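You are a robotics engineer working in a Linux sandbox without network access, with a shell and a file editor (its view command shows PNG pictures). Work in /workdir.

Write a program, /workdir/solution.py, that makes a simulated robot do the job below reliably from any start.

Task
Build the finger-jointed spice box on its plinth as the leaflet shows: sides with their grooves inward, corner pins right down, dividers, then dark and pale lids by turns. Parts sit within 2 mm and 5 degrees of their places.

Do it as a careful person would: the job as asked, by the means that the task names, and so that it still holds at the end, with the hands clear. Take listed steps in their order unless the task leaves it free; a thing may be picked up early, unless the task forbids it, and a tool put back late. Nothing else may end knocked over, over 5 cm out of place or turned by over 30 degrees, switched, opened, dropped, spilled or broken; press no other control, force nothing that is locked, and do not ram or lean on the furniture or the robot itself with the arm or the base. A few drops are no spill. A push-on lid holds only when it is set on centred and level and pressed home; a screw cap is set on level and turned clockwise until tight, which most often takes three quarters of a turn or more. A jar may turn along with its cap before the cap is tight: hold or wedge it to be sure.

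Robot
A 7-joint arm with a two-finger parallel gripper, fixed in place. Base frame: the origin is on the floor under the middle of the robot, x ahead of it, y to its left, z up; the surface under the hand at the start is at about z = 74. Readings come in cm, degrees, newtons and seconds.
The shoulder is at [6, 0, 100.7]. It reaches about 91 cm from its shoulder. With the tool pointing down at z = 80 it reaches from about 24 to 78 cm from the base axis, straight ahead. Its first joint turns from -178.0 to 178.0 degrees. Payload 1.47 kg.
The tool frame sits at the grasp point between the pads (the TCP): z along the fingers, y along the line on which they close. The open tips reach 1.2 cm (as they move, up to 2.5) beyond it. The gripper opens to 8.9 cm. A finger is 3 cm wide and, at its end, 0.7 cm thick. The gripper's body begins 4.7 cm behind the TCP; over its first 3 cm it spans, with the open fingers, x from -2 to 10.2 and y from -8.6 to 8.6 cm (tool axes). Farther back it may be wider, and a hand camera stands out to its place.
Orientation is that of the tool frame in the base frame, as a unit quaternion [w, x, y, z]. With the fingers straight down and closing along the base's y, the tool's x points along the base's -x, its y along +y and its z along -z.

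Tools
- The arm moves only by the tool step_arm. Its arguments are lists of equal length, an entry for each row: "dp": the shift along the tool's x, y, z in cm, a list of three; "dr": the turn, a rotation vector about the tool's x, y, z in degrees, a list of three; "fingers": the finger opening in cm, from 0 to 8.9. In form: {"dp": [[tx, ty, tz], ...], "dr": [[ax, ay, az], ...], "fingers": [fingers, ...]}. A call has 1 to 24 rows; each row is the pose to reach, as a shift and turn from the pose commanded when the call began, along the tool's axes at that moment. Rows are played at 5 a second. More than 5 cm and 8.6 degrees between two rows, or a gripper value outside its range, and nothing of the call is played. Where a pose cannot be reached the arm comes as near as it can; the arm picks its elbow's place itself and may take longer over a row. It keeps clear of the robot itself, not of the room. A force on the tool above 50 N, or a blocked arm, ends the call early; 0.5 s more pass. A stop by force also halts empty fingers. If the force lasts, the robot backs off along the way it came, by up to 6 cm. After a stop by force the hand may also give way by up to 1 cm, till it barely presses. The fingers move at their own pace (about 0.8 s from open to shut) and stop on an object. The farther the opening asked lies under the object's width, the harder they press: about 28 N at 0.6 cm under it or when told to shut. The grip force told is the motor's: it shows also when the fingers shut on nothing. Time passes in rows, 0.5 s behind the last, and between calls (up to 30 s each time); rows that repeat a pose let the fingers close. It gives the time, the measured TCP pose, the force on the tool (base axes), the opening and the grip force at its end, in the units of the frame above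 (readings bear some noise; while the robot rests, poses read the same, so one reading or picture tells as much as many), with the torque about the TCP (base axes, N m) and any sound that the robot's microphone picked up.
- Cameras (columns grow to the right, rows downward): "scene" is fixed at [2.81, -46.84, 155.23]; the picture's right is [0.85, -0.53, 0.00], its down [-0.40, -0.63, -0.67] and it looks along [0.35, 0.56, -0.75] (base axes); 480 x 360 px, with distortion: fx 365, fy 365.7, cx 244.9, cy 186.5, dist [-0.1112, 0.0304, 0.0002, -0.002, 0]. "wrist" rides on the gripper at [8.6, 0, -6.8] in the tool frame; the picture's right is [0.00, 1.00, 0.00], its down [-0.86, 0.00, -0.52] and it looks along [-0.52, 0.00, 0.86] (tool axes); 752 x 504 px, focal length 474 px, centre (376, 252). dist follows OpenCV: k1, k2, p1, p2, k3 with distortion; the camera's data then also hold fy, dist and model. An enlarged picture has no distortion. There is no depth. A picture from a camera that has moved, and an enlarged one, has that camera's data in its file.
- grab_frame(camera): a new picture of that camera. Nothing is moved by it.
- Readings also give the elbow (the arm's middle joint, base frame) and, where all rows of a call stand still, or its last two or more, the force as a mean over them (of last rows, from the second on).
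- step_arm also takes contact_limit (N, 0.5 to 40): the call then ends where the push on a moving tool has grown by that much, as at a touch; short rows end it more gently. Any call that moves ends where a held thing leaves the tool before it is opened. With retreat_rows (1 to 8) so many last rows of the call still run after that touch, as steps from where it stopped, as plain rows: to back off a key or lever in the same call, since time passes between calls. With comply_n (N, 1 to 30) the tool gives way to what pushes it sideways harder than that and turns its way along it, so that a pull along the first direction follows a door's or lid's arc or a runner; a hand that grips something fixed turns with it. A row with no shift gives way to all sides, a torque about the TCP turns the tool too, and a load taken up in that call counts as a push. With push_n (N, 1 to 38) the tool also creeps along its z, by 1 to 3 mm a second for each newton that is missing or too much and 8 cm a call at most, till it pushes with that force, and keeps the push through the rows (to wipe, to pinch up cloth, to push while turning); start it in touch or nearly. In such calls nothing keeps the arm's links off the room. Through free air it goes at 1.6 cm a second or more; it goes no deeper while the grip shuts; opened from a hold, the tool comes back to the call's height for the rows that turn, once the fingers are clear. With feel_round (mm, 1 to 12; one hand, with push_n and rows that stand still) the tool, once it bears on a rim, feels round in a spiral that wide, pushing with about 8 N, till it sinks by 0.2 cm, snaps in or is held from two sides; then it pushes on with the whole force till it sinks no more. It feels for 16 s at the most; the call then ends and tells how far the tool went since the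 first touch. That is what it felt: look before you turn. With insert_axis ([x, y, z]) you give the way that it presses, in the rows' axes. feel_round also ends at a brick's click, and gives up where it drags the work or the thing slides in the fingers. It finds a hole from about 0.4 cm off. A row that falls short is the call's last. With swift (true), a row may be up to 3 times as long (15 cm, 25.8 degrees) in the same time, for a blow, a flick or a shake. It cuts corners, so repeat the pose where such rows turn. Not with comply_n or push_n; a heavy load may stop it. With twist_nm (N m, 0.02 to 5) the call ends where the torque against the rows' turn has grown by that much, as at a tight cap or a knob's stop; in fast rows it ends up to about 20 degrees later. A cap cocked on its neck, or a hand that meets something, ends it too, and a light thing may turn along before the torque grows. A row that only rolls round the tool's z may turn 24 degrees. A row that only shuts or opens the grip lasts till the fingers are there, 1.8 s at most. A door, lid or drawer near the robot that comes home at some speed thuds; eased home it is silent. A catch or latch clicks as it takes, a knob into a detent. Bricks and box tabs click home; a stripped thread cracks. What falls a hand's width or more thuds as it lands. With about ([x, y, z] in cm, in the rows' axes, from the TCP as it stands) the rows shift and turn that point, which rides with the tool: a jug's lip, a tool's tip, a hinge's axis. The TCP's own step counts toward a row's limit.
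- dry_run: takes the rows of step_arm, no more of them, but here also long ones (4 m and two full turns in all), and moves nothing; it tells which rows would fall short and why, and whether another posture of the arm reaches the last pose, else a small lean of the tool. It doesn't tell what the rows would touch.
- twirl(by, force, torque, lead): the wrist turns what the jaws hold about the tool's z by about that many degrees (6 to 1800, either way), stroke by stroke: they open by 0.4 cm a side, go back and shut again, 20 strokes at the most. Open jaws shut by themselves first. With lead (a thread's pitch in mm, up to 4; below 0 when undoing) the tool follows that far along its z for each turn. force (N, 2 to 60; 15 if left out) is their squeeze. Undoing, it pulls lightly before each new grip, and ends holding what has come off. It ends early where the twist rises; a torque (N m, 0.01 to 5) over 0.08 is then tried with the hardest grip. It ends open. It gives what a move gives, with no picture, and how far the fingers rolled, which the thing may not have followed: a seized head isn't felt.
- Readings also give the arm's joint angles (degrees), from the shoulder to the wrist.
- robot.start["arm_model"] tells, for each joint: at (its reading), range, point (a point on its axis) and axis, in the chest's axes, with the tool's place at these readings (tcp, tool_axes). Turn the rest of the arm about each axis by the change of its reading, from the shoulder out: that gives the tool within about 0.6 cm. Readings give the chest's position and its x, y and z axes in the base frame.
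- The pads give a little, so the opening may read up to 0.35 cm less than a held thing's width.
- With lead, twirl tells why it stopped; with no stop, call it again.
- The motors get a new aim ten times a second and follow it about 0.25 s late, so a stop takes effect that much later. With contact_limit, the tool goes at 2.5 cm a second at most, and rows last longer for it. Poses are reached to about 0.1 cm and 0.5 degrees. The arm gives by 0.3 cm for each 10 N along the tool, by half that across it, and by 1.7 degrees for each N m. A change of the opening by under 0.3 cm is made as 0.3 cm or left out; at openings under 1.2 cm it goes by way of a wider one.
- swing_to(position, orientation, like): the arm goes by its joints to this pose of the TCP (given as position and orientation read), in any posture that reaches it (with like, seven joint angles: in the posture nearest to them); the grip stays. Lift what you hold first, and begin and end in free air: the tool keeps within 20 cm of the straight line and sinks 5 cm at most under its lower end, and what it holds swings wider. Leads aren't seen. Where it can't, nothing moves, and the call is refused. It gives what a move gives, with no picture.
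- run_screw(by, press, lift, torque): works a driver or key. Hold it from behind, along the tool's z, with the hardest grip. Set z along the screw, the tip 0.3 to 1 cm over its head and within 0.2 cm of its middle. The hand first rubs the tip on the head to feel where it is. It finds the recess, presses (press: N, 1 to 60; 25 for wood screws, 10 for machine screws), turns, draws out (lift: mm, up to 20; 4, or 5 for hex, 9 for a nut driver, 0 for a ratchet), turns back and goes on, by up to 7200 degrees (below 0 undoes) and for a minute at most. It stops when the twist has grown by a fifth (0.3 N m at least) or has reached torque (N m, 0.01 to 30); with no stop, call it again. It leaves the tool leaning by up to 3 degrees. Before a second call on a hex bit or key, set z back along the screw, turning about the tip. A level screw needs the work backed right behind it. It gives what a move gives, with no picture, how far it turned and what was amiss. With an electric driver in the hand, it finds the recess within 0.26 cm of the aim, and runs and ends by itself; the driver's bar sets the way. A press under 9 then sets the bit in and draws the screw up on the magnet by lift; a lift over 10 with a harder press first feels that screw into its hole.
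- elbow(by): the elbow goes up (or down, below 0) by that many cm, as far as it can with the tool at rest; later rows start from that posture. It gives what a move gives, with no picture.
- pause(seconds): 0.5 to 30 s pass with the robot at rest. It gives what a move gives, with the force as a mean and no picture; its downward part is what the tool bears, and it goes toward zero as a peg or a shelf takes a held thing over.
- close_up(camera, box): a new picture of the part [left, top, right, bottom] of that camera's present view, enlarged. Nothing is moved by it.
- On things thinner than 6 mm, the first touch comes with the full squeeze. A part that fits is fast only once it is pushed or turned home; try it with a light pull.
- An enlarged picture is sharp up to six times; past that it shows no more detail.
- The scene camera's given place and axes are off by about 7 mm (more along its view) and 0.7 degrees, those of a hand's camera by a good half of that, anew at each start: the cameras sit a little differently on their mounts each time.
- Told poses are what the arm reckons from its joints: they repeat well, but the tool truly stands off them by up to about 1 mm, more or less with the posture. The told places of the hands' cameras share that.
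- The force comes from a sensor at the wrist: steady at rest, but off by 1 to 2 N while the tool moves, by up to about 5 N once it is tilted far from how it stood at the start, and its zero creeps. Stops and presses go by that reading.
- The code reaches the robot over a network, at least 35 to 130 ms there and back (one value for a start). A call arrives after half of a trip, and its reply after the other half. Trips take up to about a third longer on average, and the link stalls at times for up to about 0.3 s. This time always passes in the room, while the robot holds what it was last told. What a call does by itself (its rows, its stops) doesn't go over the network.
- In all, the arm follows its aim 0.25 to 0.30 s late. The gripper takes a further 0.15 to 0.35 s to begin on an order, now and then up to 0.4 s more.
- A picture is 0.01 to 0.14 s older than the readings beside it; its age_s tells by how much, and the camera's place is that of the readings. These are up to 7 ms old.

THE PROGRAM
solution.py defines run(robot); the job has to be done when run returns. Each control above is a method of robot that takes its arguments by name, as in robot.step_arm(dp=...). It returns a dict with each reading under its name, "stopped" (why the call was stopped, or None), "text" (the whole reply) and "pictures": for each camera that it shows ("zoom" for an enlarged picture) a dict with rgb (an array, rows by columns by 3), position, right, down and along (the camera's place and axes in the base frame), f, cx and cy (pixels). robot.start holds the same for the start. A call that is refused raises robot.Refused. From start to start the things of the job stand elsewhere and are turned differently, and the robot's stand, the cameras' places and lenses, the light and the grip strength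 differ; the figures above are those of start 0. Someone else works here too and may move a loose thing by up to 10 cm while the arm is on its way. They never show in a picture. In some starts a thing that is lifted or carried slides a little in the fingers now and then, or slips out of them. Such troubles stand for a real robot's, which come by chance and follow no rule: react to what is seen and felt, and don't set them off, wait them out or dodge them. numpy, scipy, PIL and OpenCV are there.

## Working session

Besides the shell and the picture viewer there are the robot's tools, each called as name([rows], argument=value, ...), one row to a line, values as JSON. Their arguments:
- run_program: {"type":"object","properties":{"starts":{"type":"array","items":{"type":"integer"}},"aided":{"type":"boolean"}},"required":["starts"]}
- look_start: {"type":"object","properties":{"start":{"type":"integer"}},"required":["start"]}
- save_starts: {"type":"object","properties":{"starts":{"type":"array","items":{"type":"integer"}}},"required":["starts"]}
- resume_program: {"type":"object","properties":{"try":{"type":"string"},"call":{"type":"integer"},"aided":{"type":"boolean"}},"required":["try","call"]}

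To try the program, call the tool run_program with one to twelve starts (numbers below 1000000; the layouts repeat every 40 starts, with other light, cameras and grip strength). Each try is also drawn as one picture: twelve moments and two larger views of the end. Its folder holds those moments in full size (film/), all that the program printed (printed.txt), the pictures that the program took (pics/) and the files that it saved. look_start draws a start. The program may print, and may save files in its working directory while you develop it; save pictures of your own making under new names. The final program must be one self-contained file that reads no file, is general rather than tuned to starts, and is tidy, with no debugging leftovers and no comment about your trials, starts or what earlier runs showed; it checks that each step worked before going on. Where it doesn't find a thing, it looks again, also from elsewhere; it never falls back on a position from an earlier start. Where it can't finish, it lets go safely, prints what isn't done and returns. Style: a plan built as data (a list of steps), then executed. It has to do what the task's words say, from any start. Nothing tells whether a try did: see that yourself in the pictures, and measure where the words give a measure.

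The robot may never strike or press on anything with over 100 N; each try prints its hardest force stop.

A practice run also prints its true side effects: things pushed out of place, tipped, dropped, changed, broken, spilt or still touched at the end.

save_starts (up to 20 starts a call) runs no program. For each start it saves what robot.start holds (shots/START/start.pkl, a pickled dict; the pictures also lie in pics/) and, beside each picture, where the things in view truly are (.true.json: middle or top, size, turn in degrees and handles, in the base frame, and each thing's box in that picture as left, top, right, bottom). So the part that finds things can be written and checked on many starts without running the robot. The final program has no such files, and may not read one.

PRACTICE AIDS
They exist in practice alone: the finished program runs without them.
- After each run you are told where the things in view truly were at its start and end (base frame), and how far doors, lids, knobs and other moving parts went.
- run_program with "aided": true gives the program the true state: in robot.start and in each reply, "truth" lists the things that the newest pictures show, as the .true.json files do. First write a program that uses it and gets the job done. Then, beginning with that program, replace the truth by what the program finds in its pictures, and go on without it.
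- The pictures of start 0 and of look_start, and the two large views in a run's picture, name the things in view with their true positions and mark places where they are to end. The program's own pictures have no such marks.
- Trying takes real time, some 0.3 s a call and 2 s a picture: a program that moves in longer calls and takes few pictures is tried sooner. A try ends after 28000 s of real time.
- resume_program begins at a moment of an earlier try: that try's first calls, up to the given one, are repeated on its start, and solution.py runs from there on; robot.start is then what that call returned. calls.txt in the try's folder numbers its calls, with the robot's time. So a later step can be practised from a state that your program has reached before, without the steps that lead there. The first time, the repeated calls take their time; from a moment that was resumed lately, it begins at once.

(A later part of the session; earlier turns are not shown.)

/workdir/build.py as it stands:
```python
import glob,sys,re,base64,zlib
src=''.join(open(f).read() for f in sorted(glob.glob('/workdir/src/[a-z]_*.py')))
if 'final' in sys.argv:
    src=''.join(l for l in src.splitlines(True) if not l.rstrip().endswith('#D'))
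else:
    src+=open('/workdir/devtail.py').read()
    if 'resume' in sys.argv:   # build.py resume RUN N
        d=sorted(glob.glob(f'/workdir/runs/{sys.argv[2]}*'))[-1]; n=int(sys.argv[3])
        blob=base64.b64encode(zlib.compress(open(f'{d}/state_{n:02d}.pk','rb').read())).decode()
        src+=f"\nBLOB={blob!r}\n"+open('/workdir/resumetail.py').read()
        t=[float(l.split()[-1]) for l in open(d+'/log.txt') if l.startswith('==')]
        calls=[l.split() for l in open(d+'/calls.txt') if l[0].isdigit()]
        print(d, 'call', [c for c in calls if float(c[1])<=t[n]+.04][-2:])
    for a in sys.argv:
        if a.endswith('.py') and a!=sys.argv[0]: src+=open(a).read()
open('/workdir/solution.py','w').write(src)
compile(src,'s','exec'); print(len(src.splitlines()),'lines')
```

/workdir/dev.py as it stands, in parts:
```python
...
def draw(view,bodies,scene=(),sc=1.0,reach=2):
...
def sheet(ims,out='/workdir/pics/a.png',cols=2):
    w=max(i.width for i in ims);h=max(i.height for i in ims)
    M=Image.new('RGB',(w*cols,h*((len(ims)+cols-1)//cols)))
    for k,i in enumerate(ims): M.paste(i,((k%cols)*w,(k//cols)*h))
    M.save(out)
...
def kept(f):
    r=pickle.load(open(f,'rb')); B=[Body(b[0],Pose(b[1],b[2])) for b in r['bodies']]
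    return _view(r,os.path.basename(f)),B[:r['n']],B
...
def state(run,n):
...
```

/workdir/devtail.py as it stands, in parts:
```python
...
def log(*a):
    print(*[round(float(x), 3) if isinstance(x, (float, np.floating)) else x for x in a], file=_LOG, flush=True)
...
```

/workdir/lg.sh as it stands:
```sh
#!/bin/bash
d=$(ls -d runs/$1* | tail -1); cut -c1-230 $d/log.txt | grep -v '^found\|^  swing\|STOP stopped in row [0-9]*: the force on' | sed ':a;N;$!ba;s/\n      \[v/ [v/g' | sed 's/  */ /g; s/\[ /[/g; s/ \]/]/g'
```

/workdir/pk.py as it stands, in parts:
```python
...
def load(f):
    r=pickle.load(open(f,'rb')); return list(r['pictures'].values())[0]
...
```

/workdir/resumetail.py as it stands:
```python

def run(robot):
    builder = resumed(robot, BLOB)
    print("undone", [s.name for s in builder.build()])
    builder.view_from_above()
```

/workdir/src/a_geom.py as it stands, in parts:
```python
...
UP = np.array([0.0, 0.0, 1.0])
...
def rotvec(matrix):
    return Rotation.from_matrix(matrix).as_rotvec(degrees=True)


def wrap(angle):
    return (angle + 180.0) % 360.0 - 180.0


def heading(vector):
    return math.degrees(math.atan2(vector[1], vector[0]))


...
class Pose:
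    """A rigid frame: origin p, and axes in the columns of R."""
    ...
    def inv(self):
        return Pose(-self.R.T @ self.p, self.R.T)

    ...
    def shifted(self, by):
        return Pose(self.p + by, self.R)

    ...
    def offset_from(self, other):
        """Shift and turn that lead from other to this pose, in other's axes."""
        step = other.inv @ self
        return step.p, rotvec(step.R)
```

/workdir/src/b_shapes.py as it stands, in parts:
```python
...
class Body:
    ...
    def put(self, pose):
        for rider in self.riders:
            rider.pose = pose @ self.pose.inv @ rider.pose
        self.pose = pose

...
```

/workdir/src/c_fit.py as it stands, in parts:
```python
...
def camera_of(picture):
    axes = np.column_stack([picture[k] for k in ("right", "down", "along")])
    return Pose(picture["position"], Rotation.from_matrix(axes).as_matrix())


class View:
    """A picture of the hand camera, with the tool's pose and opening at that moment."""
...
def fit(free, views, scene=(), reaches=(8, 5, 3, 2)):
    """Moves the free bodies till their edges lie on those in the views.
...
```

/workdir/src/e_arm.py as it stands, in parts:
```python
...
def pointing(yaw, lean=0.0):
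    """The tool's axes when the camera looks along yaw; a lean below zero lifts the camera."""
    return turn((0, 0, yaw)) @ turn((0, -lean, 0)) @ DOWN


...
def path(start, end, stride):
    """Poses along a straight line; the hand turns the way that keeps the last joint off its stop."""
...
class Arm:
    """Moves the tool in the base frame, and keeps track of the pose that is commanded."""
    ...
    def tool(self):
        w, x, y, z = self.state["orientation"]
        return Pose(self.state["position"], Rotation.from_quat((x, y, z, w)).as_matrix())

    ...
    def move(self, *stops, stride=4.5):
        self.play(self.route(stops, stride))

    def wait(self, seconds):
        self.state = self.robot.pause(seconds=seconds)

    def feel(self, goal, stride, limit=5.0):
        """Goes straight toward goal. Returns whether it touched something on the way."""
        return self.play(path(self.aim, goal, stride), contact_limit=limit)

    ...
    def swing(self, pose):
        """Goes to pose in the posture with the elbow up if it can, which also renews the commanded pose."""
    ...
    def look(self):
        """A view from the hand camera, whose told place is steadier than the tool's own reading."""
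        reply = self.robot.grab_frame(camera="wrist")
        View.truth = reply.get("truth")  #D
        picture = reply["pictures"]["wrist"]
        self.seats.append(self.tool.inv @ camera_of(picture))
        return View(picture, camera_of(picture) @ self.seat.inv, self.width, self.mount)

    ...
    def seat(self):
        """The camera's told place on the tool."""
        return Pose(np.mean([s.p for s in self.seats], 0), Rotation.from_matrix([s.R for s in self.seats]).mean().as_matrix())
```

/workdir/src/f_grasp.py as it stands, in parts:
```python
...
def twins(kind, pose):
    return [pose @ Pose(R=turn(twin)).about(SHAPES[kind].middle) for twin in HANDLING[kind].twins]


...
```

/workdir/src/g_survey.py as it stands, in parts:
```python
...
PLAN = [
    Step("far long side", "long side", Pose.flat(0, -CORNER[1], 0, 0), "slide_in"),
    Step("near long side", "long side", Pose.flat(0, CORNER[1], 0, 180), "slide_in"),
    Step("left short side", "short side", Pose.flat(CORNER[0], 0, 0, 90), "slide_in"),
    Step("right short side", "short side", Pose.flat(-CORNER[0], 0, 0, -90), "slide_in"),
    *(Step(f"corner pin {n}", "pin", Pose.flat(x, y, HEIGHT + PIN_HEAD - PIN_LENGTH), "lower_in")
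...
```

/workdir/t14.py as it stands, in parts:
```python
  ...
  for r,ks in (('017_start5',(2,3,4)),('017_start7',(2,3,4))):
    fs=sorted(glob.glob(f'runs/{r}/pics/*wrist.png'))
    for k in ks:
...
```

View /workdir/runs/019_start44/film.png

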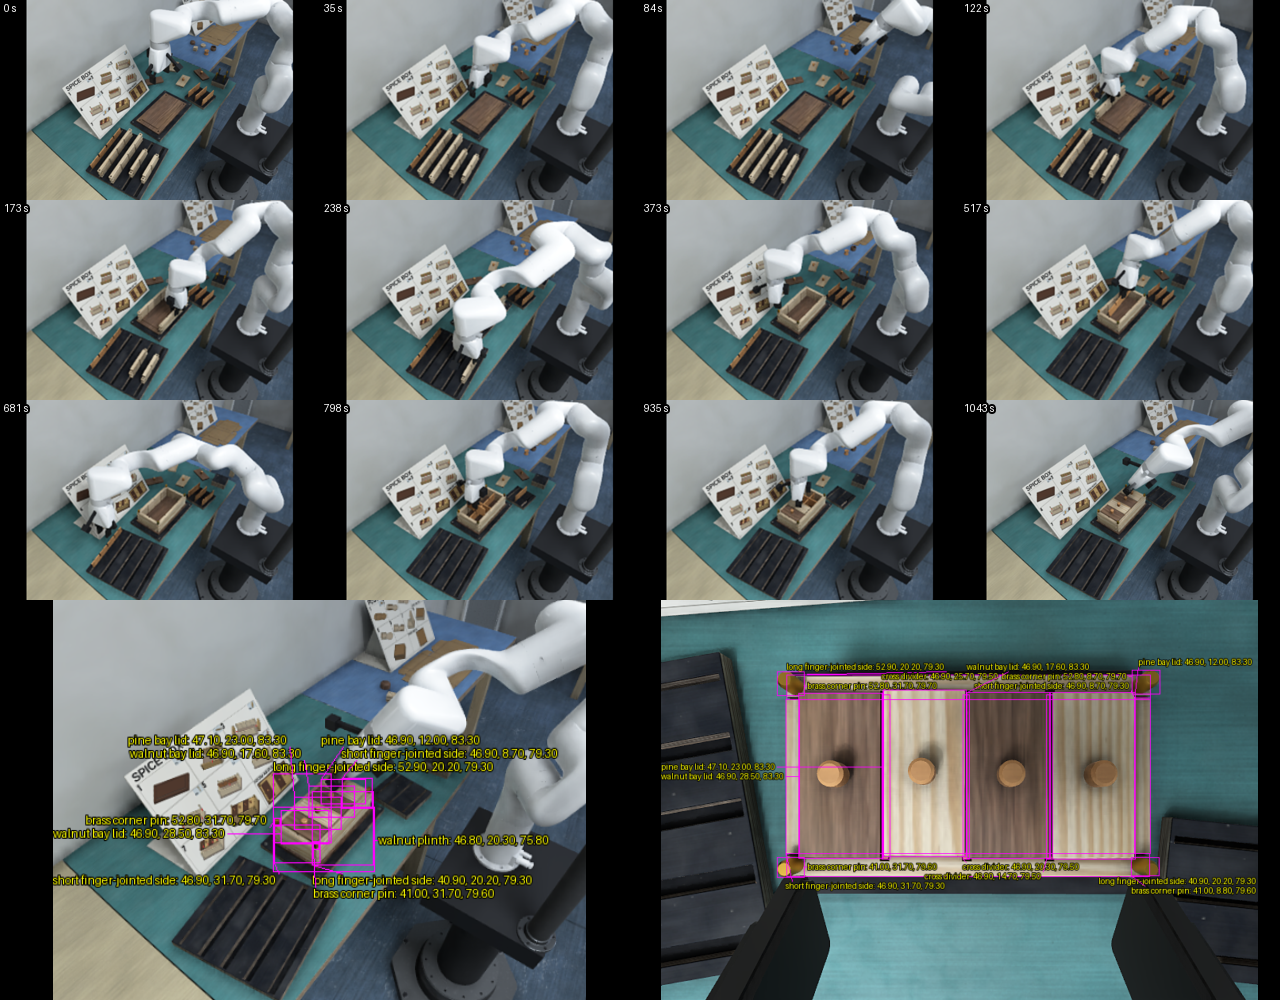

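```bash
cd /workdir && export OMP_NUM_THREADS=1; for s in 44 45 46 47; do echo "--- $s"; ./lg.sh 019_start$s | grep "calibrated\|TROUBLE\|DROP\|SOUND\|STOP"|cut -c1-150; ./lg.sh 019_start$s | grep -A4 "inspect\|^ pressed" | grep "side [0-9]" | tail -4;  ./lg.sh 019_start$s | grep "^ pressed" | awk '{printf "%s ", $3}'; echo; ./lg.sh 019_start$s | grep "^ lowered" | sed 's/.*\(True\|False\) //' | awk '{printf "%s ", $1}'; echo; ./lg.sh 019_start$s | grep "^ ledge" | awk '{printf "%s ", $3}'; echo; done; cat show.py; python3 show.py 019_start44 0.8 60 61 62 63 64 75
```

```text
--- 44
calibrated [46.77 20.21 76.17] [-0. 0. 90.1] [-0.31 -0.01 -0.1] [0.1 -0.2 0.] 0.961 [v001] [v002] [v003] [v004] [v005]
TROUBLE the long divider does not go in
 long side 0.96 [0.01 -0.05] -0.062
 long side 0.96 [-0.01 0.02] -0.007
 short side 0.96 [0.02 -0.04] -0.073
 short side 0.98 [-0.02 -0.01] 0.07
-0.08 -0.112 -0.048 -0.072 -0.086 -0.146 -0.127 -0.087 -0.17 -0.152 -0.174 -0.202 
0.006 0.022 -0.003 0.032 3.115 2.698 2.744 2.668 2.715 2.689 2.718 2.656 -0.092 1.869 1.862 1.844 -0.127 -0.09 -0.153 -0.091 
0.036 -0.013 0.011 0.016 
--- 45
calibrated [29.47 50.95 76.1] [-0. 0. 134.9] [-0.21 0.31 0.55] [0. -0.3 0.] 0.977 [v001] [v002] [v003]
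 long side 0.93 [-0.05 -0.07] -0.156
 long side 0.94 [0.02 0.01] 0.064
 short side 0.99 [0.02 -0.08] -0.095
 short side 0.99 [-0.06 -0.02] -0.277
-0.05 -0.046 -0.012 0.009 0.017 -0.038 -0.076 0.018 -0.149 -0.17 -0.168 -0.106 
0.031 0.022 0.05 0.065 0.147 1.866 1.849 1.86 0.044 -0.085 0.027 0.012 
0.043 -0.007 0.018 0.046 
--- 46
calibrated [41.83 10.34 76.19] [0. -0. 90.3] [-0.19 0.27 0.19] [0.2 -0.3 -0.2] 0.983 [v001] [v002] [v003]
 long side 0.94 [0.05 -0.05] -0.03
 long side 0.98 [0.02 0.01] 0.188
 short side 0.98 [0.03 -0.08] 0.138
 short side 0.97 [-0.01 -0.02] 0.072
0.002 0.006 -0.033 -0.074 -0.051 -0.111 -0.077 -0.078 -0.121 -0.119 -0.146 -0.142 
0.106 0.126 0.052 0.046 0.064 1.86 1.852 1.852 0.121 -0.018 -0.068 -0.038 
0.013 -0.031 0.007 0.019 
--- 47
calibrated [46.89 5.23 76.33] [-0. -0. 90.] [-0.08 0.35 0.48] [0. 0.2 -0.1] 0.973 [v001] [v002] [v003]
 long side 0.96 [0.04 -0.] 0.067
 long side 0.98 [0.04 0.05] 0.109
 short side 1.0 [0.05 0.05] 0.018
 short side 0.99 [0. 0.02] 0.088
-0.084 -0.129 -0.05 -0.018 -0.06 -0.146 -0.128 -0.121 -0.117 -0.164 -0.149 -0.128 
0.022 -0.029 0.031 0.125 0.074 1.833 1.801 1.866 -0.219 -0.058 0.101 -0.062 
0.085 -0.034 -0.005 0.022 
from dev import *
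run=sorted(glob.glob(f'runs/{sys.argv[1]}*'))[-1]; sc=float(sys.argv[2]); ims=[]
for n in sys.argv[3:]:
    v,B,S=kept(glob.glob(f'{run}/v{int(n):03d}_*.pk')[0]); ims.append(draw(v,B,S,sc))
sheet(ims,cols=2 if len(ims)<=4 else 3)
```

View /workdir/pics/a.png

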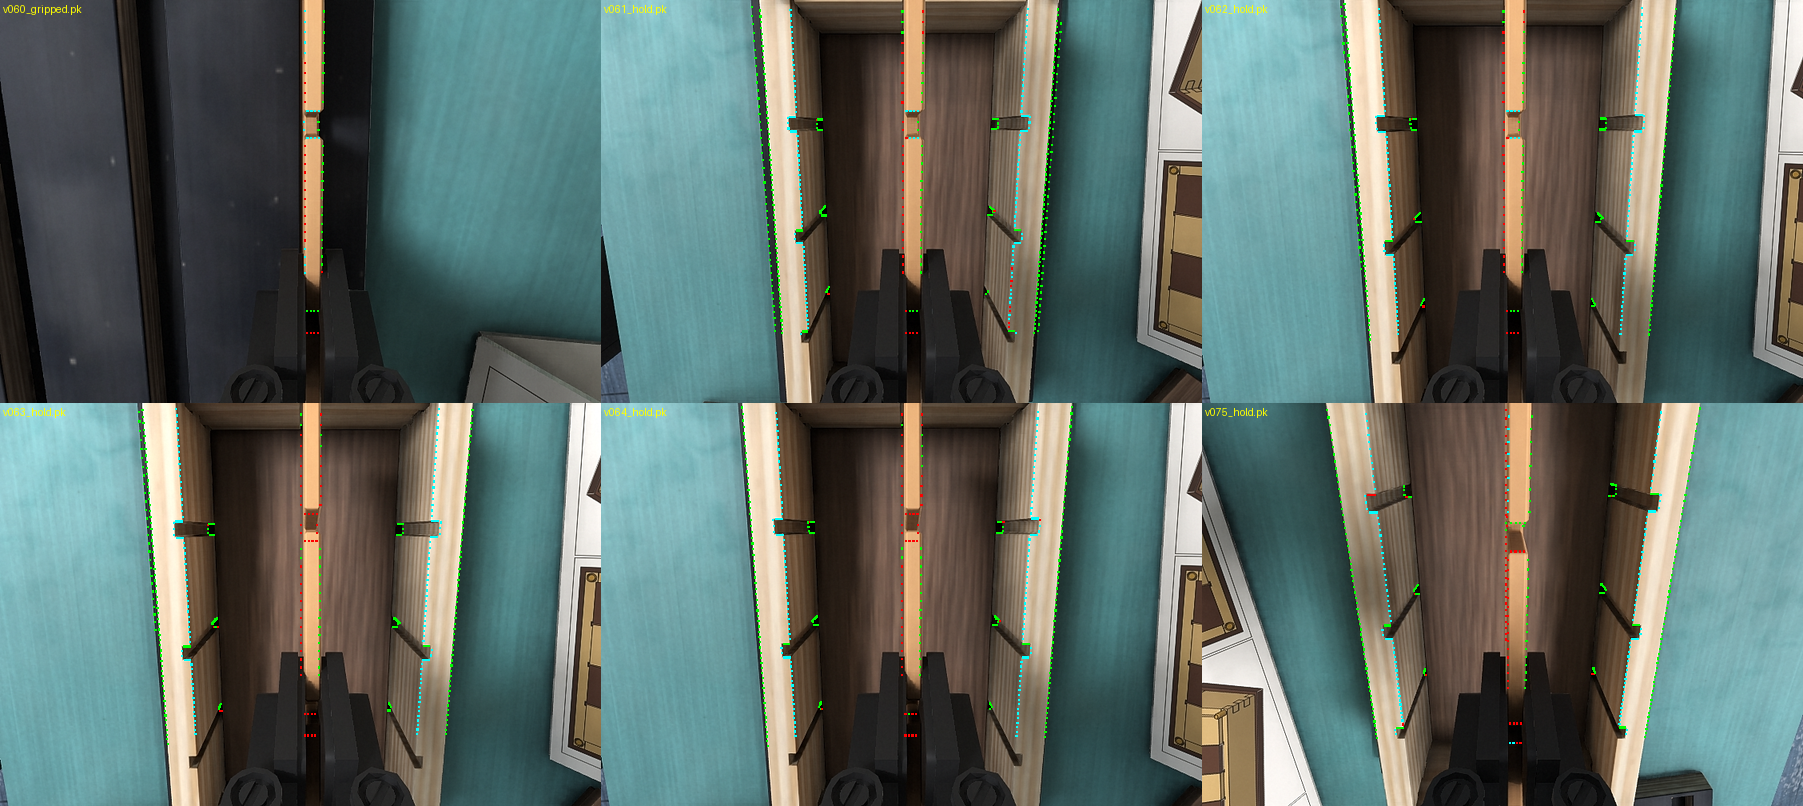

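```bash
cd /workdir && export OMP_NUM_THREADS=1; cat > t16.py <<'EOF'
from dev import *
for run in sys.argv[1:]:
    d=sorted(glob.glob(f'runs/{run}*'))[-1]; prev=None
    for f in sorted(glob.glob(d+'/v*_hold.pk')):
        v,B,S=kept(f); part,pl=B[0],B[1]; n=int(os.path.basename(f)[1:4])
        if prev and prev[0]==n-1 and not part.kind.endswith('side'):
            # where the previous hold and plinth would put the part, at the true tool pose now
            q=prev[2].inv@v.tool@prev[1]
            st=min((s for s in PLAN if s.kind==part.kind),key=lambda s:np.linalg.norm((s.seat.p-q.p)[:2]))
            tw=min(twins(part.kind,st.seat),key=lambda t:np.linalg.norm(t.R-q.R))
            print(run,n,part.kind,(q.p-st.seat.p).round(2),rotvec(q.R@tw.R.T).round(2))
        prev=(n,v.tool.inv@part.pose,pl.pose)
EOF
python3 t16.py 019_start44 019_start45 019_start47
```

```text
019_start44 38 pin [-0.07  0.01  8.73] [-0.05  0.15  0.07]
019_start44 44 pin [ 0.03 -0.17  8.7 ] [-0.16 -0.1  -0.18]
019_start44 50 pin [-0.08  0.08  8.69] [-0.02  0.09 -0.29]
019_start44 56 pin [-0.01 -0.08  8.72] [-0.02 -0.14 -0.02]
019_start44 62 long divider [-0.11 -0.04  7.26] [-0.04  0.09 -0.  ]
019_start44 63 long divider [-0.03 -0.04  7.31] [-0.05  0.08 -0.01]
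019_start44 64 long divider [-0.05 -0.1   7.38] [0.11 0.04 0.06]
019_start44 65 long divider [-0.05  0.05  7.3 ] [0.1  0.04 0.08]
019_start44 66 long divider [-0.15 -0.02  7.33] [0.1  0.04 0.08]
019_start44 67 long divider [ 0.07 -0.    7.31] [0.12 0.04 0.09]
019_start44 68 long divider [-0.07 -0.01  7.33] [0.16 0.06 0.97]
019_start44 69 long divider [-0.01  0.02  7.32] [-0.19  0.01 -0.14]
019_start44 75 long divider [ 0.01 -0.06  7.3 ] [ 0.07 -0.1  -0.03]
019_start44 80 cross divider [ 0.03 -0.01  7.32] [-0.02  0.05  0.13]
019_start44 85 cross divider [-0.04 -0.01  7.26] [-0.02  0.12 -0.08]
019_start44 90 cross divider [-0.03  0.01  7.32] [-0.02  0.19  0.07]
019_start44 95 dark lid [-0.02 -0.02  3.08] [-0.07  0.01  0.29]
019_start44 100 pale lid [ 0.02 -0.01  3.11] [-0.1  -0.13 -0.14]
019_start44 105 dark lid [ 0.03 -0.03  3.07] [-0.28  0.1   0.14]
019_start44 110 pale lid [-0.04 -0.01  3.11] [-0.08  0.18  0.14]
019_start45 36 pin [0.09 0.01 8.69] [-0.11  0.01 -0.08]
019_start45 42 pin [-0.05 -0.28  8.65] [-0.09 -0.09 -0.42]
019_start45 48 pin [0.07 0.08 8.7 ] [-0.12 -0.14 -0.32]
019_start45 54 pin [-0.07 -0.22  8.68] [-0.13  0.16  0.2 ]
019_start45 60 long divider [-0.06 -0.09  7.32] [ 0.    0.08 -0.09]
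019_start45 65 cross divider [-0.01 -0.14  7.26] [ 0.02  0.08 -0.52]
019_start45 70 cross divider [-0.   -0.1   7.32] [-0.27  0.03 -0.52]
019_start45 75 cross divider [ 0.02 -0.06  7.3 ] [-0.09  0.04 -0.36]
019_start45 80 dark lid [-0.03 -0.08  3.12] [-0.19 -0.09 -0.29]
019_start45 85 pale lid [ 0.04 -0.04  3.1 ] [-0.08 -0.11 -0.21]
019_start45 90 dark lid [ 0.01 -0.05  3.1 ] [-0.22  0.11 -0.36]
019_start45 95 pale lid [-0.1  -0.01  3.04] [-0.01  0.23 -0.45]
019_start47 36 pin [0.1  0.09 8.72] [-0.08 -0.22 -0.04]
019_start47 42 pin [-0.04 -0.13  8.72] [-0.03  0.05  0.05]
019_start47 48 pin [0.08 0.09 8.66] [-0.19 -0.03 -0.54]
019_start47 54 pin [ 0.02 -0.16  8.69] [-0.06 -0.22  0.27]
019_start47 60 long divider [-0.01  0.07  7.32] [0.02 0.08 0.2 ]
019_start47 65 cross divider [ 0.06 -0.02  7.31] [-0.05  0.07 -0.12]
019_start47 70 cross divider [ 0.02 -0.03  7.31] [-0.23 -0.03 -0.  ]
019_start47 75 cross divider [0.06 0.03 7.27] [-0.16  0.01 -0.01]
019_start47 80 dark lid [0.01 0.01 3.11] [-0.05 -0.03  0.14]
019_start47 85 pale lid [0.05 0.   3.1 ] [-0.34 -0.2  -0.06]
019_start47 90 dark lid [ 0.06 -0.02  3.15] [-0.19 -0.07  0.14]
019_start47 95 pale lid [0.07 0.02 3.08] [-0.13  0.03 -0.24]
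```

```bash
cd /workdir && export OMP_NUM_THREADS=1; cat > tracktest.py <<'EOF'

def run(robot):
    arm = Arm(robot); arm.look()
    def err(tag, goal):
        t = arm.tool
        log(tag, "p", (t.p - goal.p).round(3), "r", rotvec(t.R @ goal.R.T).round(2), "aim", (arm.aim.p - goal.p).round(3))
    for (x, y, yaw, lean) in ((46, 20, 90, -20), (40, 8, 180, 0), (52, 30, 250, 0), (30, 50, 135, -10), (42, -5, 90, 0)):
        goal = Pose((x, y, 97), pointing(yaw, lean))
        arm.swing(goal.shifted((-5, 12, 3))); arm.move(goal.shifted(4 * UP)); err("top", goal.shifted(4 * UP))
        arm.move(goal.shifted(1.8 * UP), stride=2.0); err("1.8", goal.shifted(1.8 * UP))
        arm.wait(1.0); err("   ", goal.shifted(1.8 * UP))
        arm.move(goal.shifted(1.2 * UP)); err("1.2", goal.shifted(1.2 * UP))
        fix = arm.aim @ arm.tool.inv
        for z in (0.6, 0.0, -0.6):
            arm.feel(goal.shifted(z * UP), 0.12, 3.5); err(f"{z}", goal.shifted(z * UP))
        arm.move(goal.shifted(1.8 * UP), stride=2.0); arm.move(goal.shifted(1.2 * UP)); err("1.2 again", goal.shifted(1.2 * UP))
        fix = arm.aim @ arm.tool.inv
        for z in (0.6, 0.0, -0.6):
            arm.feel(fix @ goal.shifted(z * UP), 0.12, 3.5); err(f"fixed {z}", goal.shifted(z * UP))
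        log("")
EOF
python3 build.py tracktest.py
```

```text
1635 lines
```

run_program(starts=[4])

```text
start 4: the program ran to its end; ended at 126 s after 71 calls; force stops 0; side effects: none; picture: runs/020_start4/film.png
truly, at the start (base frame, cm): long finger-jointed side middle [42.5, 51.7, 77.4], turned 100.0 degrees; short finger-jointed side middle [31.3, 49.8, 77.4], turned 100.0 degrees; long finger-jointed side middle [48.2, 52.7, 77.4], turned 100.0 degrees; short finger-jointed side middle [36.9, 50.7, 77.4], turned 100.0 degrees; long divider middle [53.6, 53.6, 76.7], turned -80.0 degrees; cross divider middle [31.9, -2.2, 77.1], turned -96.0 degrees; cross divider middle [36.6, -2.7, 77.1], turned -96.0 degrees; cross divider middle [41.4, -3.2, 77.1], turned -96.0 degrees; brass corner pin middle [30.7, -19.7, 78.8], turned -84.0 degrees; brass corner pin middle [35.5, -19.2, 78.8], turned -84.0 degrees; walnut bay lid middle [66.8, 1.7, 75.6], turned -125.0 degrees; pine bay lid middle [52.4, -9.0, 75.6], turned -82.0 degrees; walnut bay lid middle [46.5, -21.7, 75.6], turned 153.0 degrees; pine bay lid middle [65.7, -18.0, 75.6], turned 112.0 degrees; walnut plinth middle [46.8, 20.3, 75.8], turned -90.0 degrees; small slotted board middle [36.6, -2.7, 74.9], turned -96.0 degrees
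truly, at the end (base frame, cm): long finger-jointed side middle [42.5, 51.7, 77.4], turned 100.0 degrees; short finger-jointed side middle [31.3, 49.8, 77.4], turned 100.0 degrees; long finger-jointed side middle [48.2, 52.7, 77.4], turned 100.0 degrees; short finger-jointed side middle [36.9, 50.7, 77.4], turned 100.0 degrees; long divider middle [53.6, 53.6, 76.7], turned -80.0 degrees; cross divider middle [31.9, -2.2, 77.1], turned -96.0 degrees; cross divider middle [36.6, -2.7, 77.1], turned -96.0 degrees; cross divider middle [41.4, -3.2, 77.1], turned -96.0 degrees; brass corner pin middle [30.7, -19.7, 78.8], turned -84.0 degrees; brass corner pin middle [35.5, -19.2, 78.8], turned -84.0 degrees; walnut bay lid middle [66.8, 1.7, 75.6], turned -125.0 degrees; pine bay lid middle [52.4, -9.0, 75.6], turned -82.0 degrees; walnut bay lid middle [46.5, -21.7, 75.6], turned 153.0 degrees; pine bay lid middle [65.7, -18.0, 75.6], turned 112.0 degrees; small slotted board middle [36.6, -2.7, 74.9], turned -96.0 degrees; drilled pin block middle [33.4, -21.9, 75.8], turned -84.0 degrees
```

```bash
cd /workdir && ./lg.sh 020_start4
```

```text
top p [-0.03 -0.01 0.01] r [0.05 0.12 0.23] aim [0. 0. 0.]
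1.8 p [-0.03 0. 0.01] r [0.05 0.12 0.23] aim [0. 0. 0.]
 p [-0.02 0. 0.02] r [0.05 0.12 0.23] aim [0. 0. 0.]
1.2 p [0.01 0.02 -0.03] r [0.05 0.12 0.23] aim [0. 0. 0.]
0.6 p [0.05 0.03 -0.03] r [0.05 0.12 0.23] aim [0. 0. 0.]
0.0 p [0.03 0.01 -0.02] r [0.05 0.12 0.23] aim [0. 0. 0.]
-0.6 p [0.05 0.02 0.] r [0.05 0.12 0.23] aim [0. 0. 0.]
1.2 again p [0.01 0. 0.05] r [0.05 0.12 0.23] aim [0. 0. 0.]
fixed 0.6 p [0.01 0.03 -0.01] r [0.05 0.04 -0.25] aim [-0.01 -0. -0.05]
fixed 0.0 p [0.02 0.03 -0.09] r [-0.04 0.1 -0.35] aim [-0.01 -0. -0.05]
fixed -0.6 p [0.03 0.04 0.] r [-0.04 0.1 -0.35] aim [-0.01 -0. -0.05]

top p [-0.05 -0.05 -0.02] r [-0. -0.11 -0.11] aim [0. 0. 0.]
1.8 p [-0.03 0. 0.] r [-0. -0.11 -0.11] aim [0. 0. 0.]
 p [-0.03 0. 0.] r [-0. -0.11 -0.11] aim [0. 0. 0.]
1.2 p [-0.02 0.01 -0.01] r [-0. -0.11 -0.11] aim [0. 0. 0.]
0.6 p [-0.01 0.02 -0.05] r [-0. -0.11 -0.11] aim [0. 0. 0.]
0.0 p [-0.01 0.01 -0.01] r [0. 0. -0.11] aim [0. 0. 0.]
-0.6 p [0.02 0.02 0.05] r [-0. -0.11 -0.11] aim [0. 0. 0.]
1.2 again p [0. 0.01 -0.03] r [-0. -0.11 -0.11] aim [0. 0. 0.]
fixed 0.6 p [-0.01 0.03 0.01] r [-0. -0.11 -0.11] aim [-0. -0.01 0.03]
fixed 0.0 p [0. 0.02 0.05] r [-0. -0.11 -0.11] aim [-0. -0.01 0.03]
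fixed -0.6 p [0.04 0.05 0.06] r [-0. -0.11 -0.11] aim [-0. -0.01 0.03]

top p [0. -0.03 -0.02] r [-0.09 -0.07 0.05] aim [0. 0. 0.]
1.8 p [-0.02 -0.02 0.] r [-0.09 -0.07 0.05] aim [0. 0. 0.]
 p [-0.02 -0.02 0.01] r [-0.09 -0.07 0.05] aim [0. 0. 0.]
1.2 p [-0.01 -0.04 -0.04] r [-0.09 -0.07 0.05] aim [0. 0. 0.]
0.6 p [0.03 -0.03 0.] r [-0.09 -0.07 0.05] aim [0. 0. 0.]
0.0 p [0.03 -0.02 -0.03] r [-0.09 -0.07 0.05] aim [0. 0. 0.]
-0.6 p [0.03 0.01 0.03] r [-0.09 -0.07 0.05] aim [0. 0. 0.]
1.2 again p [-0.01 -0.01 0.06] r [-0.09 -0.07 0.05] aim [0. 0. 0.]
fixed 0.6 p [-0.02 -0.01 -0.07] r [-0.09 -0.07 0.05] aim [0.01 0.01 -0.06]
fixed 0.0 p [-0.02 0.01 -0.1] r [-0.09 -0.07 0.05] aim [0.01 0.01 -0.06]
fixed -0.6 p [0.02 0. -0.06] r [-0.09 -0.07 0.05] aim [0.01 0.01 -0.06]

top p [-0.02 -0.02 0.03] r [0.07 -0.2 0.18] aim [0. 0. 0.]
1.8 p [-0.03 0. 0.02] r [-0.04 -0.16 0.17] aim [0. 0. 0.]
 p [-0.03 0. 0.03] r [-0.04 -0.16 0.17] aim [0. 0. 0.]
1.2 p [-0.02 0.02 -0.01] r [-0.04 -0.16 0.17] aim [0. 0. 0.]
0.6 p [-0.03 0.02 -0.04] r [-0.04 -0.16 0.17] aim [0. 0. 0.]
0.0 p [0.02 -0.06 0.04] r [-0.04 -0.16 0.17] aim [0. 0. 0.]
-0.6 p [0.01 -0.03 -0.02] r [-0.04 -0.16 0.17] aim [0. 0. 0.]
1.2 again p [0.02 0. 0.07] r [-0.04 -0.16 0.17] aim [0. 0. 0.]
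fixed 0.6 p [0.04 0. -0.05] r [-0.04 -0.16 0.17] aim [-0.02 0. -0.07]
fixed 0.0 p [-0.08 0. -0.03] r [-0.04 -0.16 0.17] aim [-0.02 0. -0.07]
fixed -0.6 p [-0.03 -0.02 -0.1] r [-0.04 -0.16 0.17] aim [-0.03 0. -0.07]

top p [0. -0.03 0.04] r [-0.24 0.08 0.16] aim [0. 0. 0.]
1.8 p [-0.04 0.03 -0.03] r [-0.24 0.08 0.16] aim [0. 0. 0.]
 p [-0.03 0.03 -0.01] r [-0.24 0.08 0.16] aim [0. 0. 0.]
1.2 p [0. 0. -0.02] r [-0.24 0.08 0.16] aim [0. 0. 0.]
0.6 p [0.02 0.02 -0.01] r [-0.24 0.08 0.16] aim [0. 0. 0.]
0.0 p [0.02 0.02 -0.03] r [-0.24 0.08 0.16] aim [0. 0. 0.]
-0.6 p [0.01 0.03 -0.01] r [-0.24 0.08 0.16] aim [0. 0. 0.]
1.2 again p [0.02 -0.04 0.02] r [0.16 -0. 0.16] aim [0. 0. 0.]
fixed 0.6 p [-0.04 0.02 -0.03] r [0.16 -0. 0.16] aim [-0.02 0.04 -0.02]
fixed 0.0 p [-0.01 0.02 -0.06] r [0.16 -0. 0.16] aim [-0.02 0.04 -0.02]
fixed -0.6 p [0.03 0.02 -0.01] r [0.16 -0. 0.16] aim [-0.02 0.04 -0.02]
```

```bash
cd /workdir && export OMP_NUM_THREADS=1; cat t14.py | head -12; ls runs/019_start44/pics | tail -3; cat > t17.py <<'EOF'
from dev import *
ims=[]
for run in sys.argv[1:]:
    d=sorted(glob.glob(f'runs/{run}*'))[-1]; n=len(glob.glob(d+'/state_*.pk'))-1
    b=state(run,n); f=sorted(glob.glob(d+'/pics/*wrist.png'))[-1]
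    j=json.load(open(f[:-4]+'.json')); j['rgb']=np.array(Image.open(f).convert('RGB'))
    v=View(j,camera_of(j)@b.arm.seat.inv,8.9,b.arm.mount); v.name=run
    b.plinth.put(b.datum)
    for s in PLAN:
        if s not in b.placed:
            b.placed[s]=Body(s.kind,b.datum@s.seat); b.plinth.riders.append(b.placed[s]); b.loose=[]
    top={s:p for s,p in b.placed.items() if s.kind.endswith(('lid','side'))}
    for s,p in top.items():
        if s.kind.endswith('lid'): p.pose=b.datum@s.seat
    sup=fit({p:(0.2,0.2,0,0,0,1) for p in top.values()},[v],b.scene,(6,4,3,2))
    for s,p in top.items():
        q=b.datum.inv@p.pose; print(run,s.name,round(sup[p],2),(q.p-s.seat.p)[:2].round(2),round((rotvec(q.R@s.seat.R.T)[2]+90)%180-90,2))
    ims.append(draw(v,list(top.values()),b.scene,2).crop((250,100,1300,750)))
sheet(ims[:2])
EOF
python3 t17.py 019_start44 019_start45 019_start46 019_start47
```

```text
from dev import *
def pic_view(f):
    j=json.load(open(f[:-4]+'.json')); j['rgb']=np.array(Image.open(f).convert('RGB')); j.setdefault('f',j.get('fx'))
    seat=Pose((8.6,0,-6.8),np.array([[0,1,0],[-.857,0,-.515],[-.515,0,.857]]).T)
    v=View(j,camera_of(j)@seat.inv,8.88,Body('mount',Pose(),Shape())); v.name=f[5:]; return v
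if __name__=='__main__':
  ims=[]
  for r,ks in (('017_start5',(2,3,4)),('017_start7',(2,3,4))):
    fs=sorted(glob.glob(f'runs/{r}/pics/*wrist.png'))
    for k in ks:
        v=pic_view(fs[k]); look=LOOKS['plinth'][0]; B=[]
        for pose in spot(v,74+look.top,look.patches,np.arange(0,180,3),1):
625_wrist.png
640_wrist.json
640_wrist.png
019_start44 far long side 1.0 [-0.06 -0.23] 0.04
019_start44 near long side 1.0 [-0.03 -0.  ] 0.0
019_start44 left short side 1.0 [-0.   -0.08] 0.01
019_start44 right short side 1.0 [-0.09 -0.1 ] 0.05
019_start44 dark lid on bay 1 0.73 [ 0.02 -0.11] -0.32
019_start44 pale lid on bay 2 0.87 [-0.03 -0.27] -0.08
019_start44 dark lid on bay 3 0.61 [ 0.03 -0.12] -0.24
019_start44 pale lid on bay 4 0.82 [ 0.07 -0.1 ] 0.05
019_start45 far long side 1.0 [ 0.01 -0.24] 0.05
019_start45 near long side 0.94 [0.05 0.  ] -0.07
019_start45 left short side 1.0 [ 0.11 -0.1 ] -0.22
019_start45 right short side 1.0 [-0.06 -0.09] 0.09
019_start45 dark lid on bay 1 0.74 [ 0.15 -0.1 ] -0.34
019_start45 pale lid on bay 2 0.85 [ 0.01 -0.09] -0.1
019_start45 dark lid on bay 3 0.49 [-0.07 -0.11] -0.16
019_start45 pale lid on bay 4 0.86 [-0.06 -0.09] -0.34
019_start46 far long side 0.96 [ 0.05 -0.23] 0.03
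019_start46 near long side 1.0 [ 0.01 -0.02] 0.05
019_start46 left short side 1.0 [ 0.1  -0.12] -0.01
019_start46 right short side 1.0 [-0.08 -0.11] 0.14
019_start46 dark lid on bay 1 0.7 [-0.01 -0.11] 0.06
019_start46 pale lid on bay 2 0.71 [ 0.01 -0.1 ] 0.2
019_start46 dark lid on bay 3 0.9 [-0.01 -0.12] 0.05
019_start46 pale lid on bay 4 0.85 [ 0.03 -0.12] -0.2
019_start47 far long side 0.71 [-0.01 -0.21] 0.07
019_start47 near long side 1.0 [0.02 0.01] 0.12
019_start47 left short side 1.0 [ 0.07 -0.06] 0.1
019_start47 right short side 1.0 [-0.03 -0.09] -0.03
019_start47 dark lid on bay 1 0.69 [ 0.1  -0.06] -0.11
019_start47 pale lid on bay 2 0.76 [-0.02 -0.11] 0.05
019_start47 dark lid on bay 3 0.48 [-0.1   0.11] -0.27
019_start47 pale lid on bay 4 0.81 [ 0.12 -0.12] -0.54
```

View /workdir/pics/a.png

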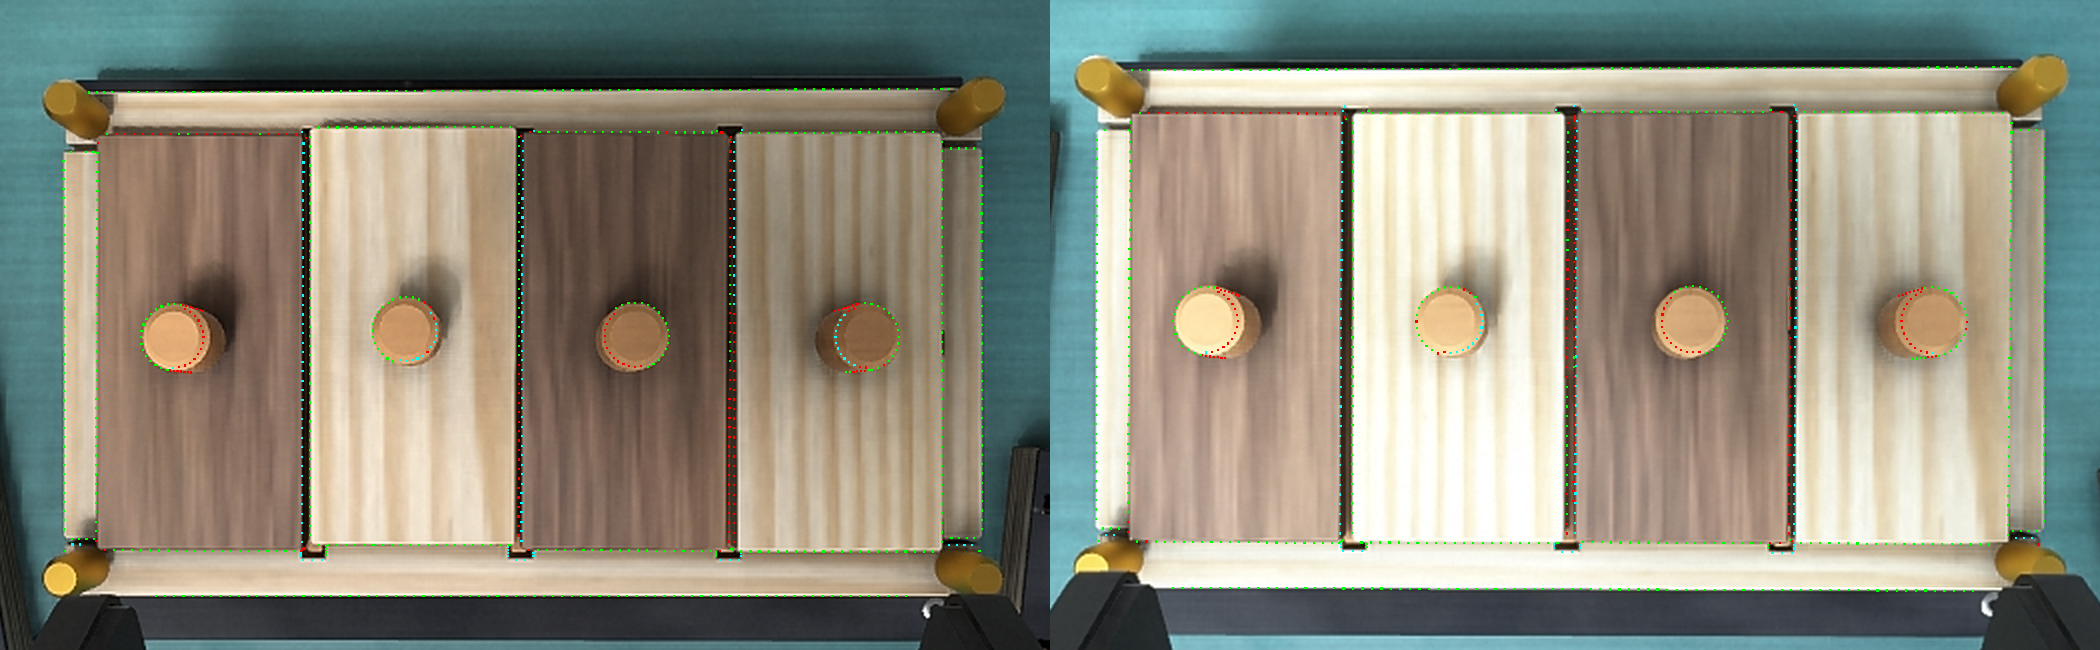

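```bash
cd /workdir && export OMP_NUM_THREADS=1; cat > t18.py <<'EOF'
from dev import *
for run in sys.argv[1:]:
    d=sorted(glob.glob(f'runs/{run}*'))[-1]; b=state(run,3)
    for f in sorted(glob.glob(d+'/v*_hold.pk')+glob.glob(d+'/v*_inspect.pk')):
        v,B,S=kept(f); insp='inspect' in f
        pl=[x for x in B if x.kind=='plinth'][0]; sides=[x for x in B[1:] if x.kind.endswith('side')]
        if len(sides)<4 or B[0].kind=='pin': continue
        ref=b.datum if insp else b.home
        sup=fit({p:(0.2,0.2,0,0,0,.3) for p in sides},[v],list(dict.fromkeys(B+S)),(6,4,3,2))
        print(run,os.path.basename(f),B[0].kind,*[f"{((ref.inv@p.pose).p-s.seat.p)[:2].round(2)}({sup[p]:.1f})" for p,s in zip(sides,PLAN)],'yaw',round(wrap(heading(v.tool.R[:,1])-90-b.home.yaw)))
EOF
python3 t18.py 019_start46 019_start47
```

```text
019_start46 v031_inspect.pk plinth [ 0.05 -0.06](1.0) [0.08 0.04](1.0) [0.05 0.02](1.0) [0.02 0.03](1.0) yaw 90
019_start46 v037_inspect.pk plinth [ 0.02 -0.08](1.0) [0.02 0.08](1.0) [ 0.03 -0.06](1.0) [-0.02  0.03](1.0) yaw 90
019_start46 v043_inspect.pk plinth [ 0.02 -0.06](1.0) [0.04 0.05](1.0) [ 0.04 -0.07](1.0) [ 0. -0.](1.0) yaw 90
019_start46 v049_inspect.pk plinth [-0.01 -0.07](1.0) [0.02 0.05](0.9) [0.01 0.  ](1.0) [-0.04 -0.06](1.0) yaw 90
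019_start46 v055_inspect.pk plinth [ 0.05 -0.05](0.9) [0.02 0.01](1.0) [ 0.03 -0.08](1.0) [-0.01 -0.02](1.0) yaw 90
019_start46 v059_hold.pk long divider [ 0.08 -0.03](1.0) [0.06 0.03](1.0) [ 0.06 -0.06](0.0) [0.02 0.02](0.0) yaw 180
019_start46 v060_hold.pk long divider [ 0.05 -0.02](1.0) [0.02 0.04](1.0) [ 0.03 -0.05](0.0) [-0.01  0.01](0.0) yaw 180
019_start46 v064_hold.pk cross divider [ 0.05 -0.1 ](1.0) [ 0.03 -0.01](0.9) [ 0.05 -0.06](0.7) [ 0.02 -0.12](0.7) yaw 90
019_start46 v065_hold.pk cross divider [ 0.07 -0.13](0.9) [ 0.05 -0.04](0.9) [ 0.07 -0.09](0.7) [ 0.04 -0.15](0.7) yaw 90
019_start46 v069_hold.pk cross divider [ 0.08 -0.12](1.0) [ 0.04 -0.04](0.8) [ 0.03 -0.09](0.7) [ 0.01 -0.09](0.0) yaw 90
019_start46 v070_hold.pk cross divider [ 0.09 -0.14](1.0) [ 0.05 -0.07](0.8) [ 0.04 -0.11](0.7) [ 0.02 -0.11](0.0) yaw 90
019_start46 v074_hold.pk cross divider [ 0.08 -0.09](0.9) [ 0.05 -0.03](0.7) [ 0.01 -0.07](0.7) [ 0.04 -0.11](0.7) yaw 90
019_start46 v075_hold.pk cross divider [ 0.07 -0.12](0.9) [ 0.03 -0.06](0.7) [ 0.07 -0.14](0.0) [ 0.03 -0.16](0.7) yaw 90
019_start46 v079_hold.pk dark lid [ 0.09 -0.14](1.0) [ 0.06 -0.06](0.6) [ 0.04 -0.12](1.0) [ 0.01 -0.11](0.0) yaw 105
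019_start46 v080_hold.pk dark lid [ 0.08 -0.15](1.0) [-0.12 -0.07](0.7) [ 0.04 -0.12](1.0) [ 0.01 -0.12](0.0) yaw 105
019_start46 v084_hold.pk pale lid [ 0.06 -0.12](1.0) [ 0.05 -0.04](1.0) [ 0.13 -0.06](1.0) [ 0.   -0.11](0.9) yaw 120
019_start46 v085_hold.pk pale lid [ 0.07 -0.11](0.9) [ 0.07 -0.01](1.0) [ 0.15 -0.04](1.0) [ 0.02 -0.07](0.9) yaw 120
019_start46 v089_hold.pk dark lid [ 0.35 -0.22](0.4) [ 0.03 -0.02](0.6) [ 0.09 -0.07](0.0) [ 0.08 -0.12](0.8) yaw 16
019_start46 v090_hold.pk dark lid [ 0.35 -0.2 ](0.6) [-0.   -0.01](0.6) [ 0.05 -0.07](0.0) [-0.03 -0.1 ](0.9) yaw 16
019_start46 v094_hold.pk pale lid [ 0.18 -0.21](0.8) [0.03 0.02](0.9) [ 0.04 -0.12](0.0) [ 0.   -0.08](0.9) yaw 30
019_start46 v095_hold.pk pale lid [ 0.09 -0.18](0.8) [0.01 0.07](0.9) [ 0.01 -0.09](0.0) [-0.02 -0.04](0.9) yaw 30
019_start47 v031_inspect.pk plinth [-0.02 -0.07](1.0) [0.05 0.09](1.0) [0.06 0.  ](1.0) [-0.03  0.01](1.0) yaw 90
019_start47 v037_inspect.pk plinth [-0.02 -0.1 ](1.0) [0.04 0.08](1.0) [ 0.05 -0.07](1.0) [-0.02  0.01](1.0) yaw 90
019_start47 v043_inspect.pk plinth [-0.01 -0.02](1.0) [0.01 0.11](1.0) [0.01 0.04](1.0) [-0.07  0.03](1.0) yaw 90
019_start47 v049_inspect.pk plinth [ 0.01 -0.07](1.0) [0.06 0.08](1.0) [0.05 0.02](1.0) [-0.05 -0.06](1.0) yaw 90
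019_start47 v055_inspect.pk plinth [ 0.04 -0.  ](1.0) [0.04 0.05](1.0) [0.05 0.05](1.0) [0.   0.02](1.0) yaw 90
019_start47 v059_hold.pk long divider [ 0.04 -0.01](0.9) [0.03 0.05](1.0) [0.04 0.05](0.0) [-0.    0.02](0.0) yaw -180
019_start47 v060_hold.pk long divider [0.04 0.  ](1.0) [0.03 0.06](0.9) [0.04 0.07](0.0) [-0.    0.02](0.0) yaw -180
019_start47 v064_hold.pk cross divider [ 0.01 -0.07](0.9) [-0.   -0.01](0.9) [-0.02 -0.05](0.8) [-0.06 -0.08](0.7) yaw 90
019_start47 v065_hold.pk cross divider [ 0.02 -0.09](1.0) [ 0.01 -0.02](0.9) [-0.01 -0.07](0.7) [-0.05 -0.1 ](0.7) yaw 90
019_start47 v069_hold.pk cross divider [ 0.05 -0.09](1.0) [ 0.03 -0.03](0.7) [ 0.04 -0.04](0.7) [ 0.01 -0.09](0.0) yaw 90
019_start47 v070_hold.pk cross divider [ 0.03 -0.09](0.9) [ 0.04 -0.02](0.7) [ 0.03 -0.06](0.7) [-0.   -0.07](0.0) yaw 90
019_start47 v074_hold.pk cross divider [ 0.04 -0.06](1.0) [-0.   -0.01](0.7) [0.03 0.  ](0.0) [-0.02 -0.09](0.7) yaw 90
019_start47 v075_hold.pk cross divider [ 0.04 -0.08](0.9) [ 0.01 -0.02](0.7) [ 0.03 -0.02](0.0) [-0.01 -0.11](0.7) yaw 90
019_start47 v079_hold.pk dark lid [ 0.04 -0.1 ](0.9) [ 0.03 -0.01](0.7) [ 0.05 -0.06](1.0) [-0.08 -0.09](0.9) yaw 120
019_start47 v080_hold.pk dark lid [ 0.01 -0.09](0.9) [0.01 0.02](0.7) [ 0.03 -0.04](1.0) [-0.09 -0.03](1.0) yaw 120
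019_start47 v084_hold.pk pale lid [ 0.   -0.06](1.0) [0.01 0.01](1.0) [ 0.03 -0.03](1.0) [-0.07 -0.07](0.9) yaw 120
019_start47 v085_hold.pk pale lid [ 0.02 -0.08](0.9) [ 0.03 -0.02](0.9) [ 0.04 -0.05](1.0) [-0.06 -0.09](0.9) yaw 120
019_start47 v089_hold.pk dark lid [ 0.04 -0.11](0.9) [ 0.01 -0.03](1.0) [ 0.04 -0.06](1.0) [-0.01 -0.11](0.7) yaw 90
019_start47 v090_hold.pk dark lid [ 0.04 -0.11](0.9) [ 0.01 -0.02](1.0) [ 0.02 -0.03](0.0) [-0.03 -0.1 ](0.7) yaw 90
019_start47 v094_hold.pk pale lid [ 0.06 -0.14](0.7) [ 0.06 -0.05](1.0) [ 0.06 -0.04](0.0) [ 0.  -0.1](1.0) yaw 120
019_start47 v095_hold.pk pale lid [ 0.05 -0.13](0.7) [ 0.05 -0.01](1.0) [ 0.05 -0.02](0.0) [-0.04 -0.09](0.7) yaw 120
```

```bash
cd /workdir && export OMP_NUM_THREADS=1; python3 show.py 019_start44 1.0 95 98 100 105; ./lg.sh 019_start44 | sed -n '/== pale lid on bay 2/,/== dark lid on bay 3/p'; for s in 44 45 46 47; do python3 -c "
from dev import *
b=state('019_start$s',3); print(*b.datum.offset_from(b.home))"; done
```

```text
== pale lid on bay 2 899.8
 (state 14)
choice 0.1 True [65.73 -18. 73.85] [-0. 0. -68.4] grasp [0. -0. 4.23] [173.9 46.6 0.] 1.6 goal [2.75 -0. 5.4] [0. 0. -90.]
 sight 0.86 [-0.1 -0.03 -0.04] [0.18 -0.17 0.09] [v096]
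 sight 0.83 [-0.01 -0. 0.01] [0.02 -0.1 0.03] [v097]
 gripped 1.59 25.9 [0. -0.5 0.6] [v098]
 lined up [0.05 0.01 -0.01] [-0.02 -0.01 -0.]
 firm, slid 0.658 0.441 -0.181
 hold 0.66 [-0.01 -0. 0.04] [-0.09 0.15 0.28] box 0.65 [-0.03 -0.08 0.05] [-0. 0. 0.] [v099]
 firm, slid 0.646 0.539 -0.151
 hold 0.65 [0. 0. -0.] [-0.02 0.02 -0.04] box 0.66 [-0.01 -0.11 0.07] [-0. 0. 0.03] [v100]
 lowered (0, 0, 0) True -0.09 [-0.5 -0.7 1.] [0.07, -0.03, 0.01] aim-tool [-0.06 0.02 -0.02]
 pressed True -0.152 -0.128 [-0.3 -0.7 1.6]
== dark lid on bay 3 945.5
[-0.012 -0.009  0.006] [0. 0. 0.]
[-0.03   0.001  0.011] [-0.     0.    -0.016]
[0.01  0.004 0.021] [-0.    -0.    -0.011]
[ 0.05   0.02  -0.039] [-0.   -0.   -0.01]
```

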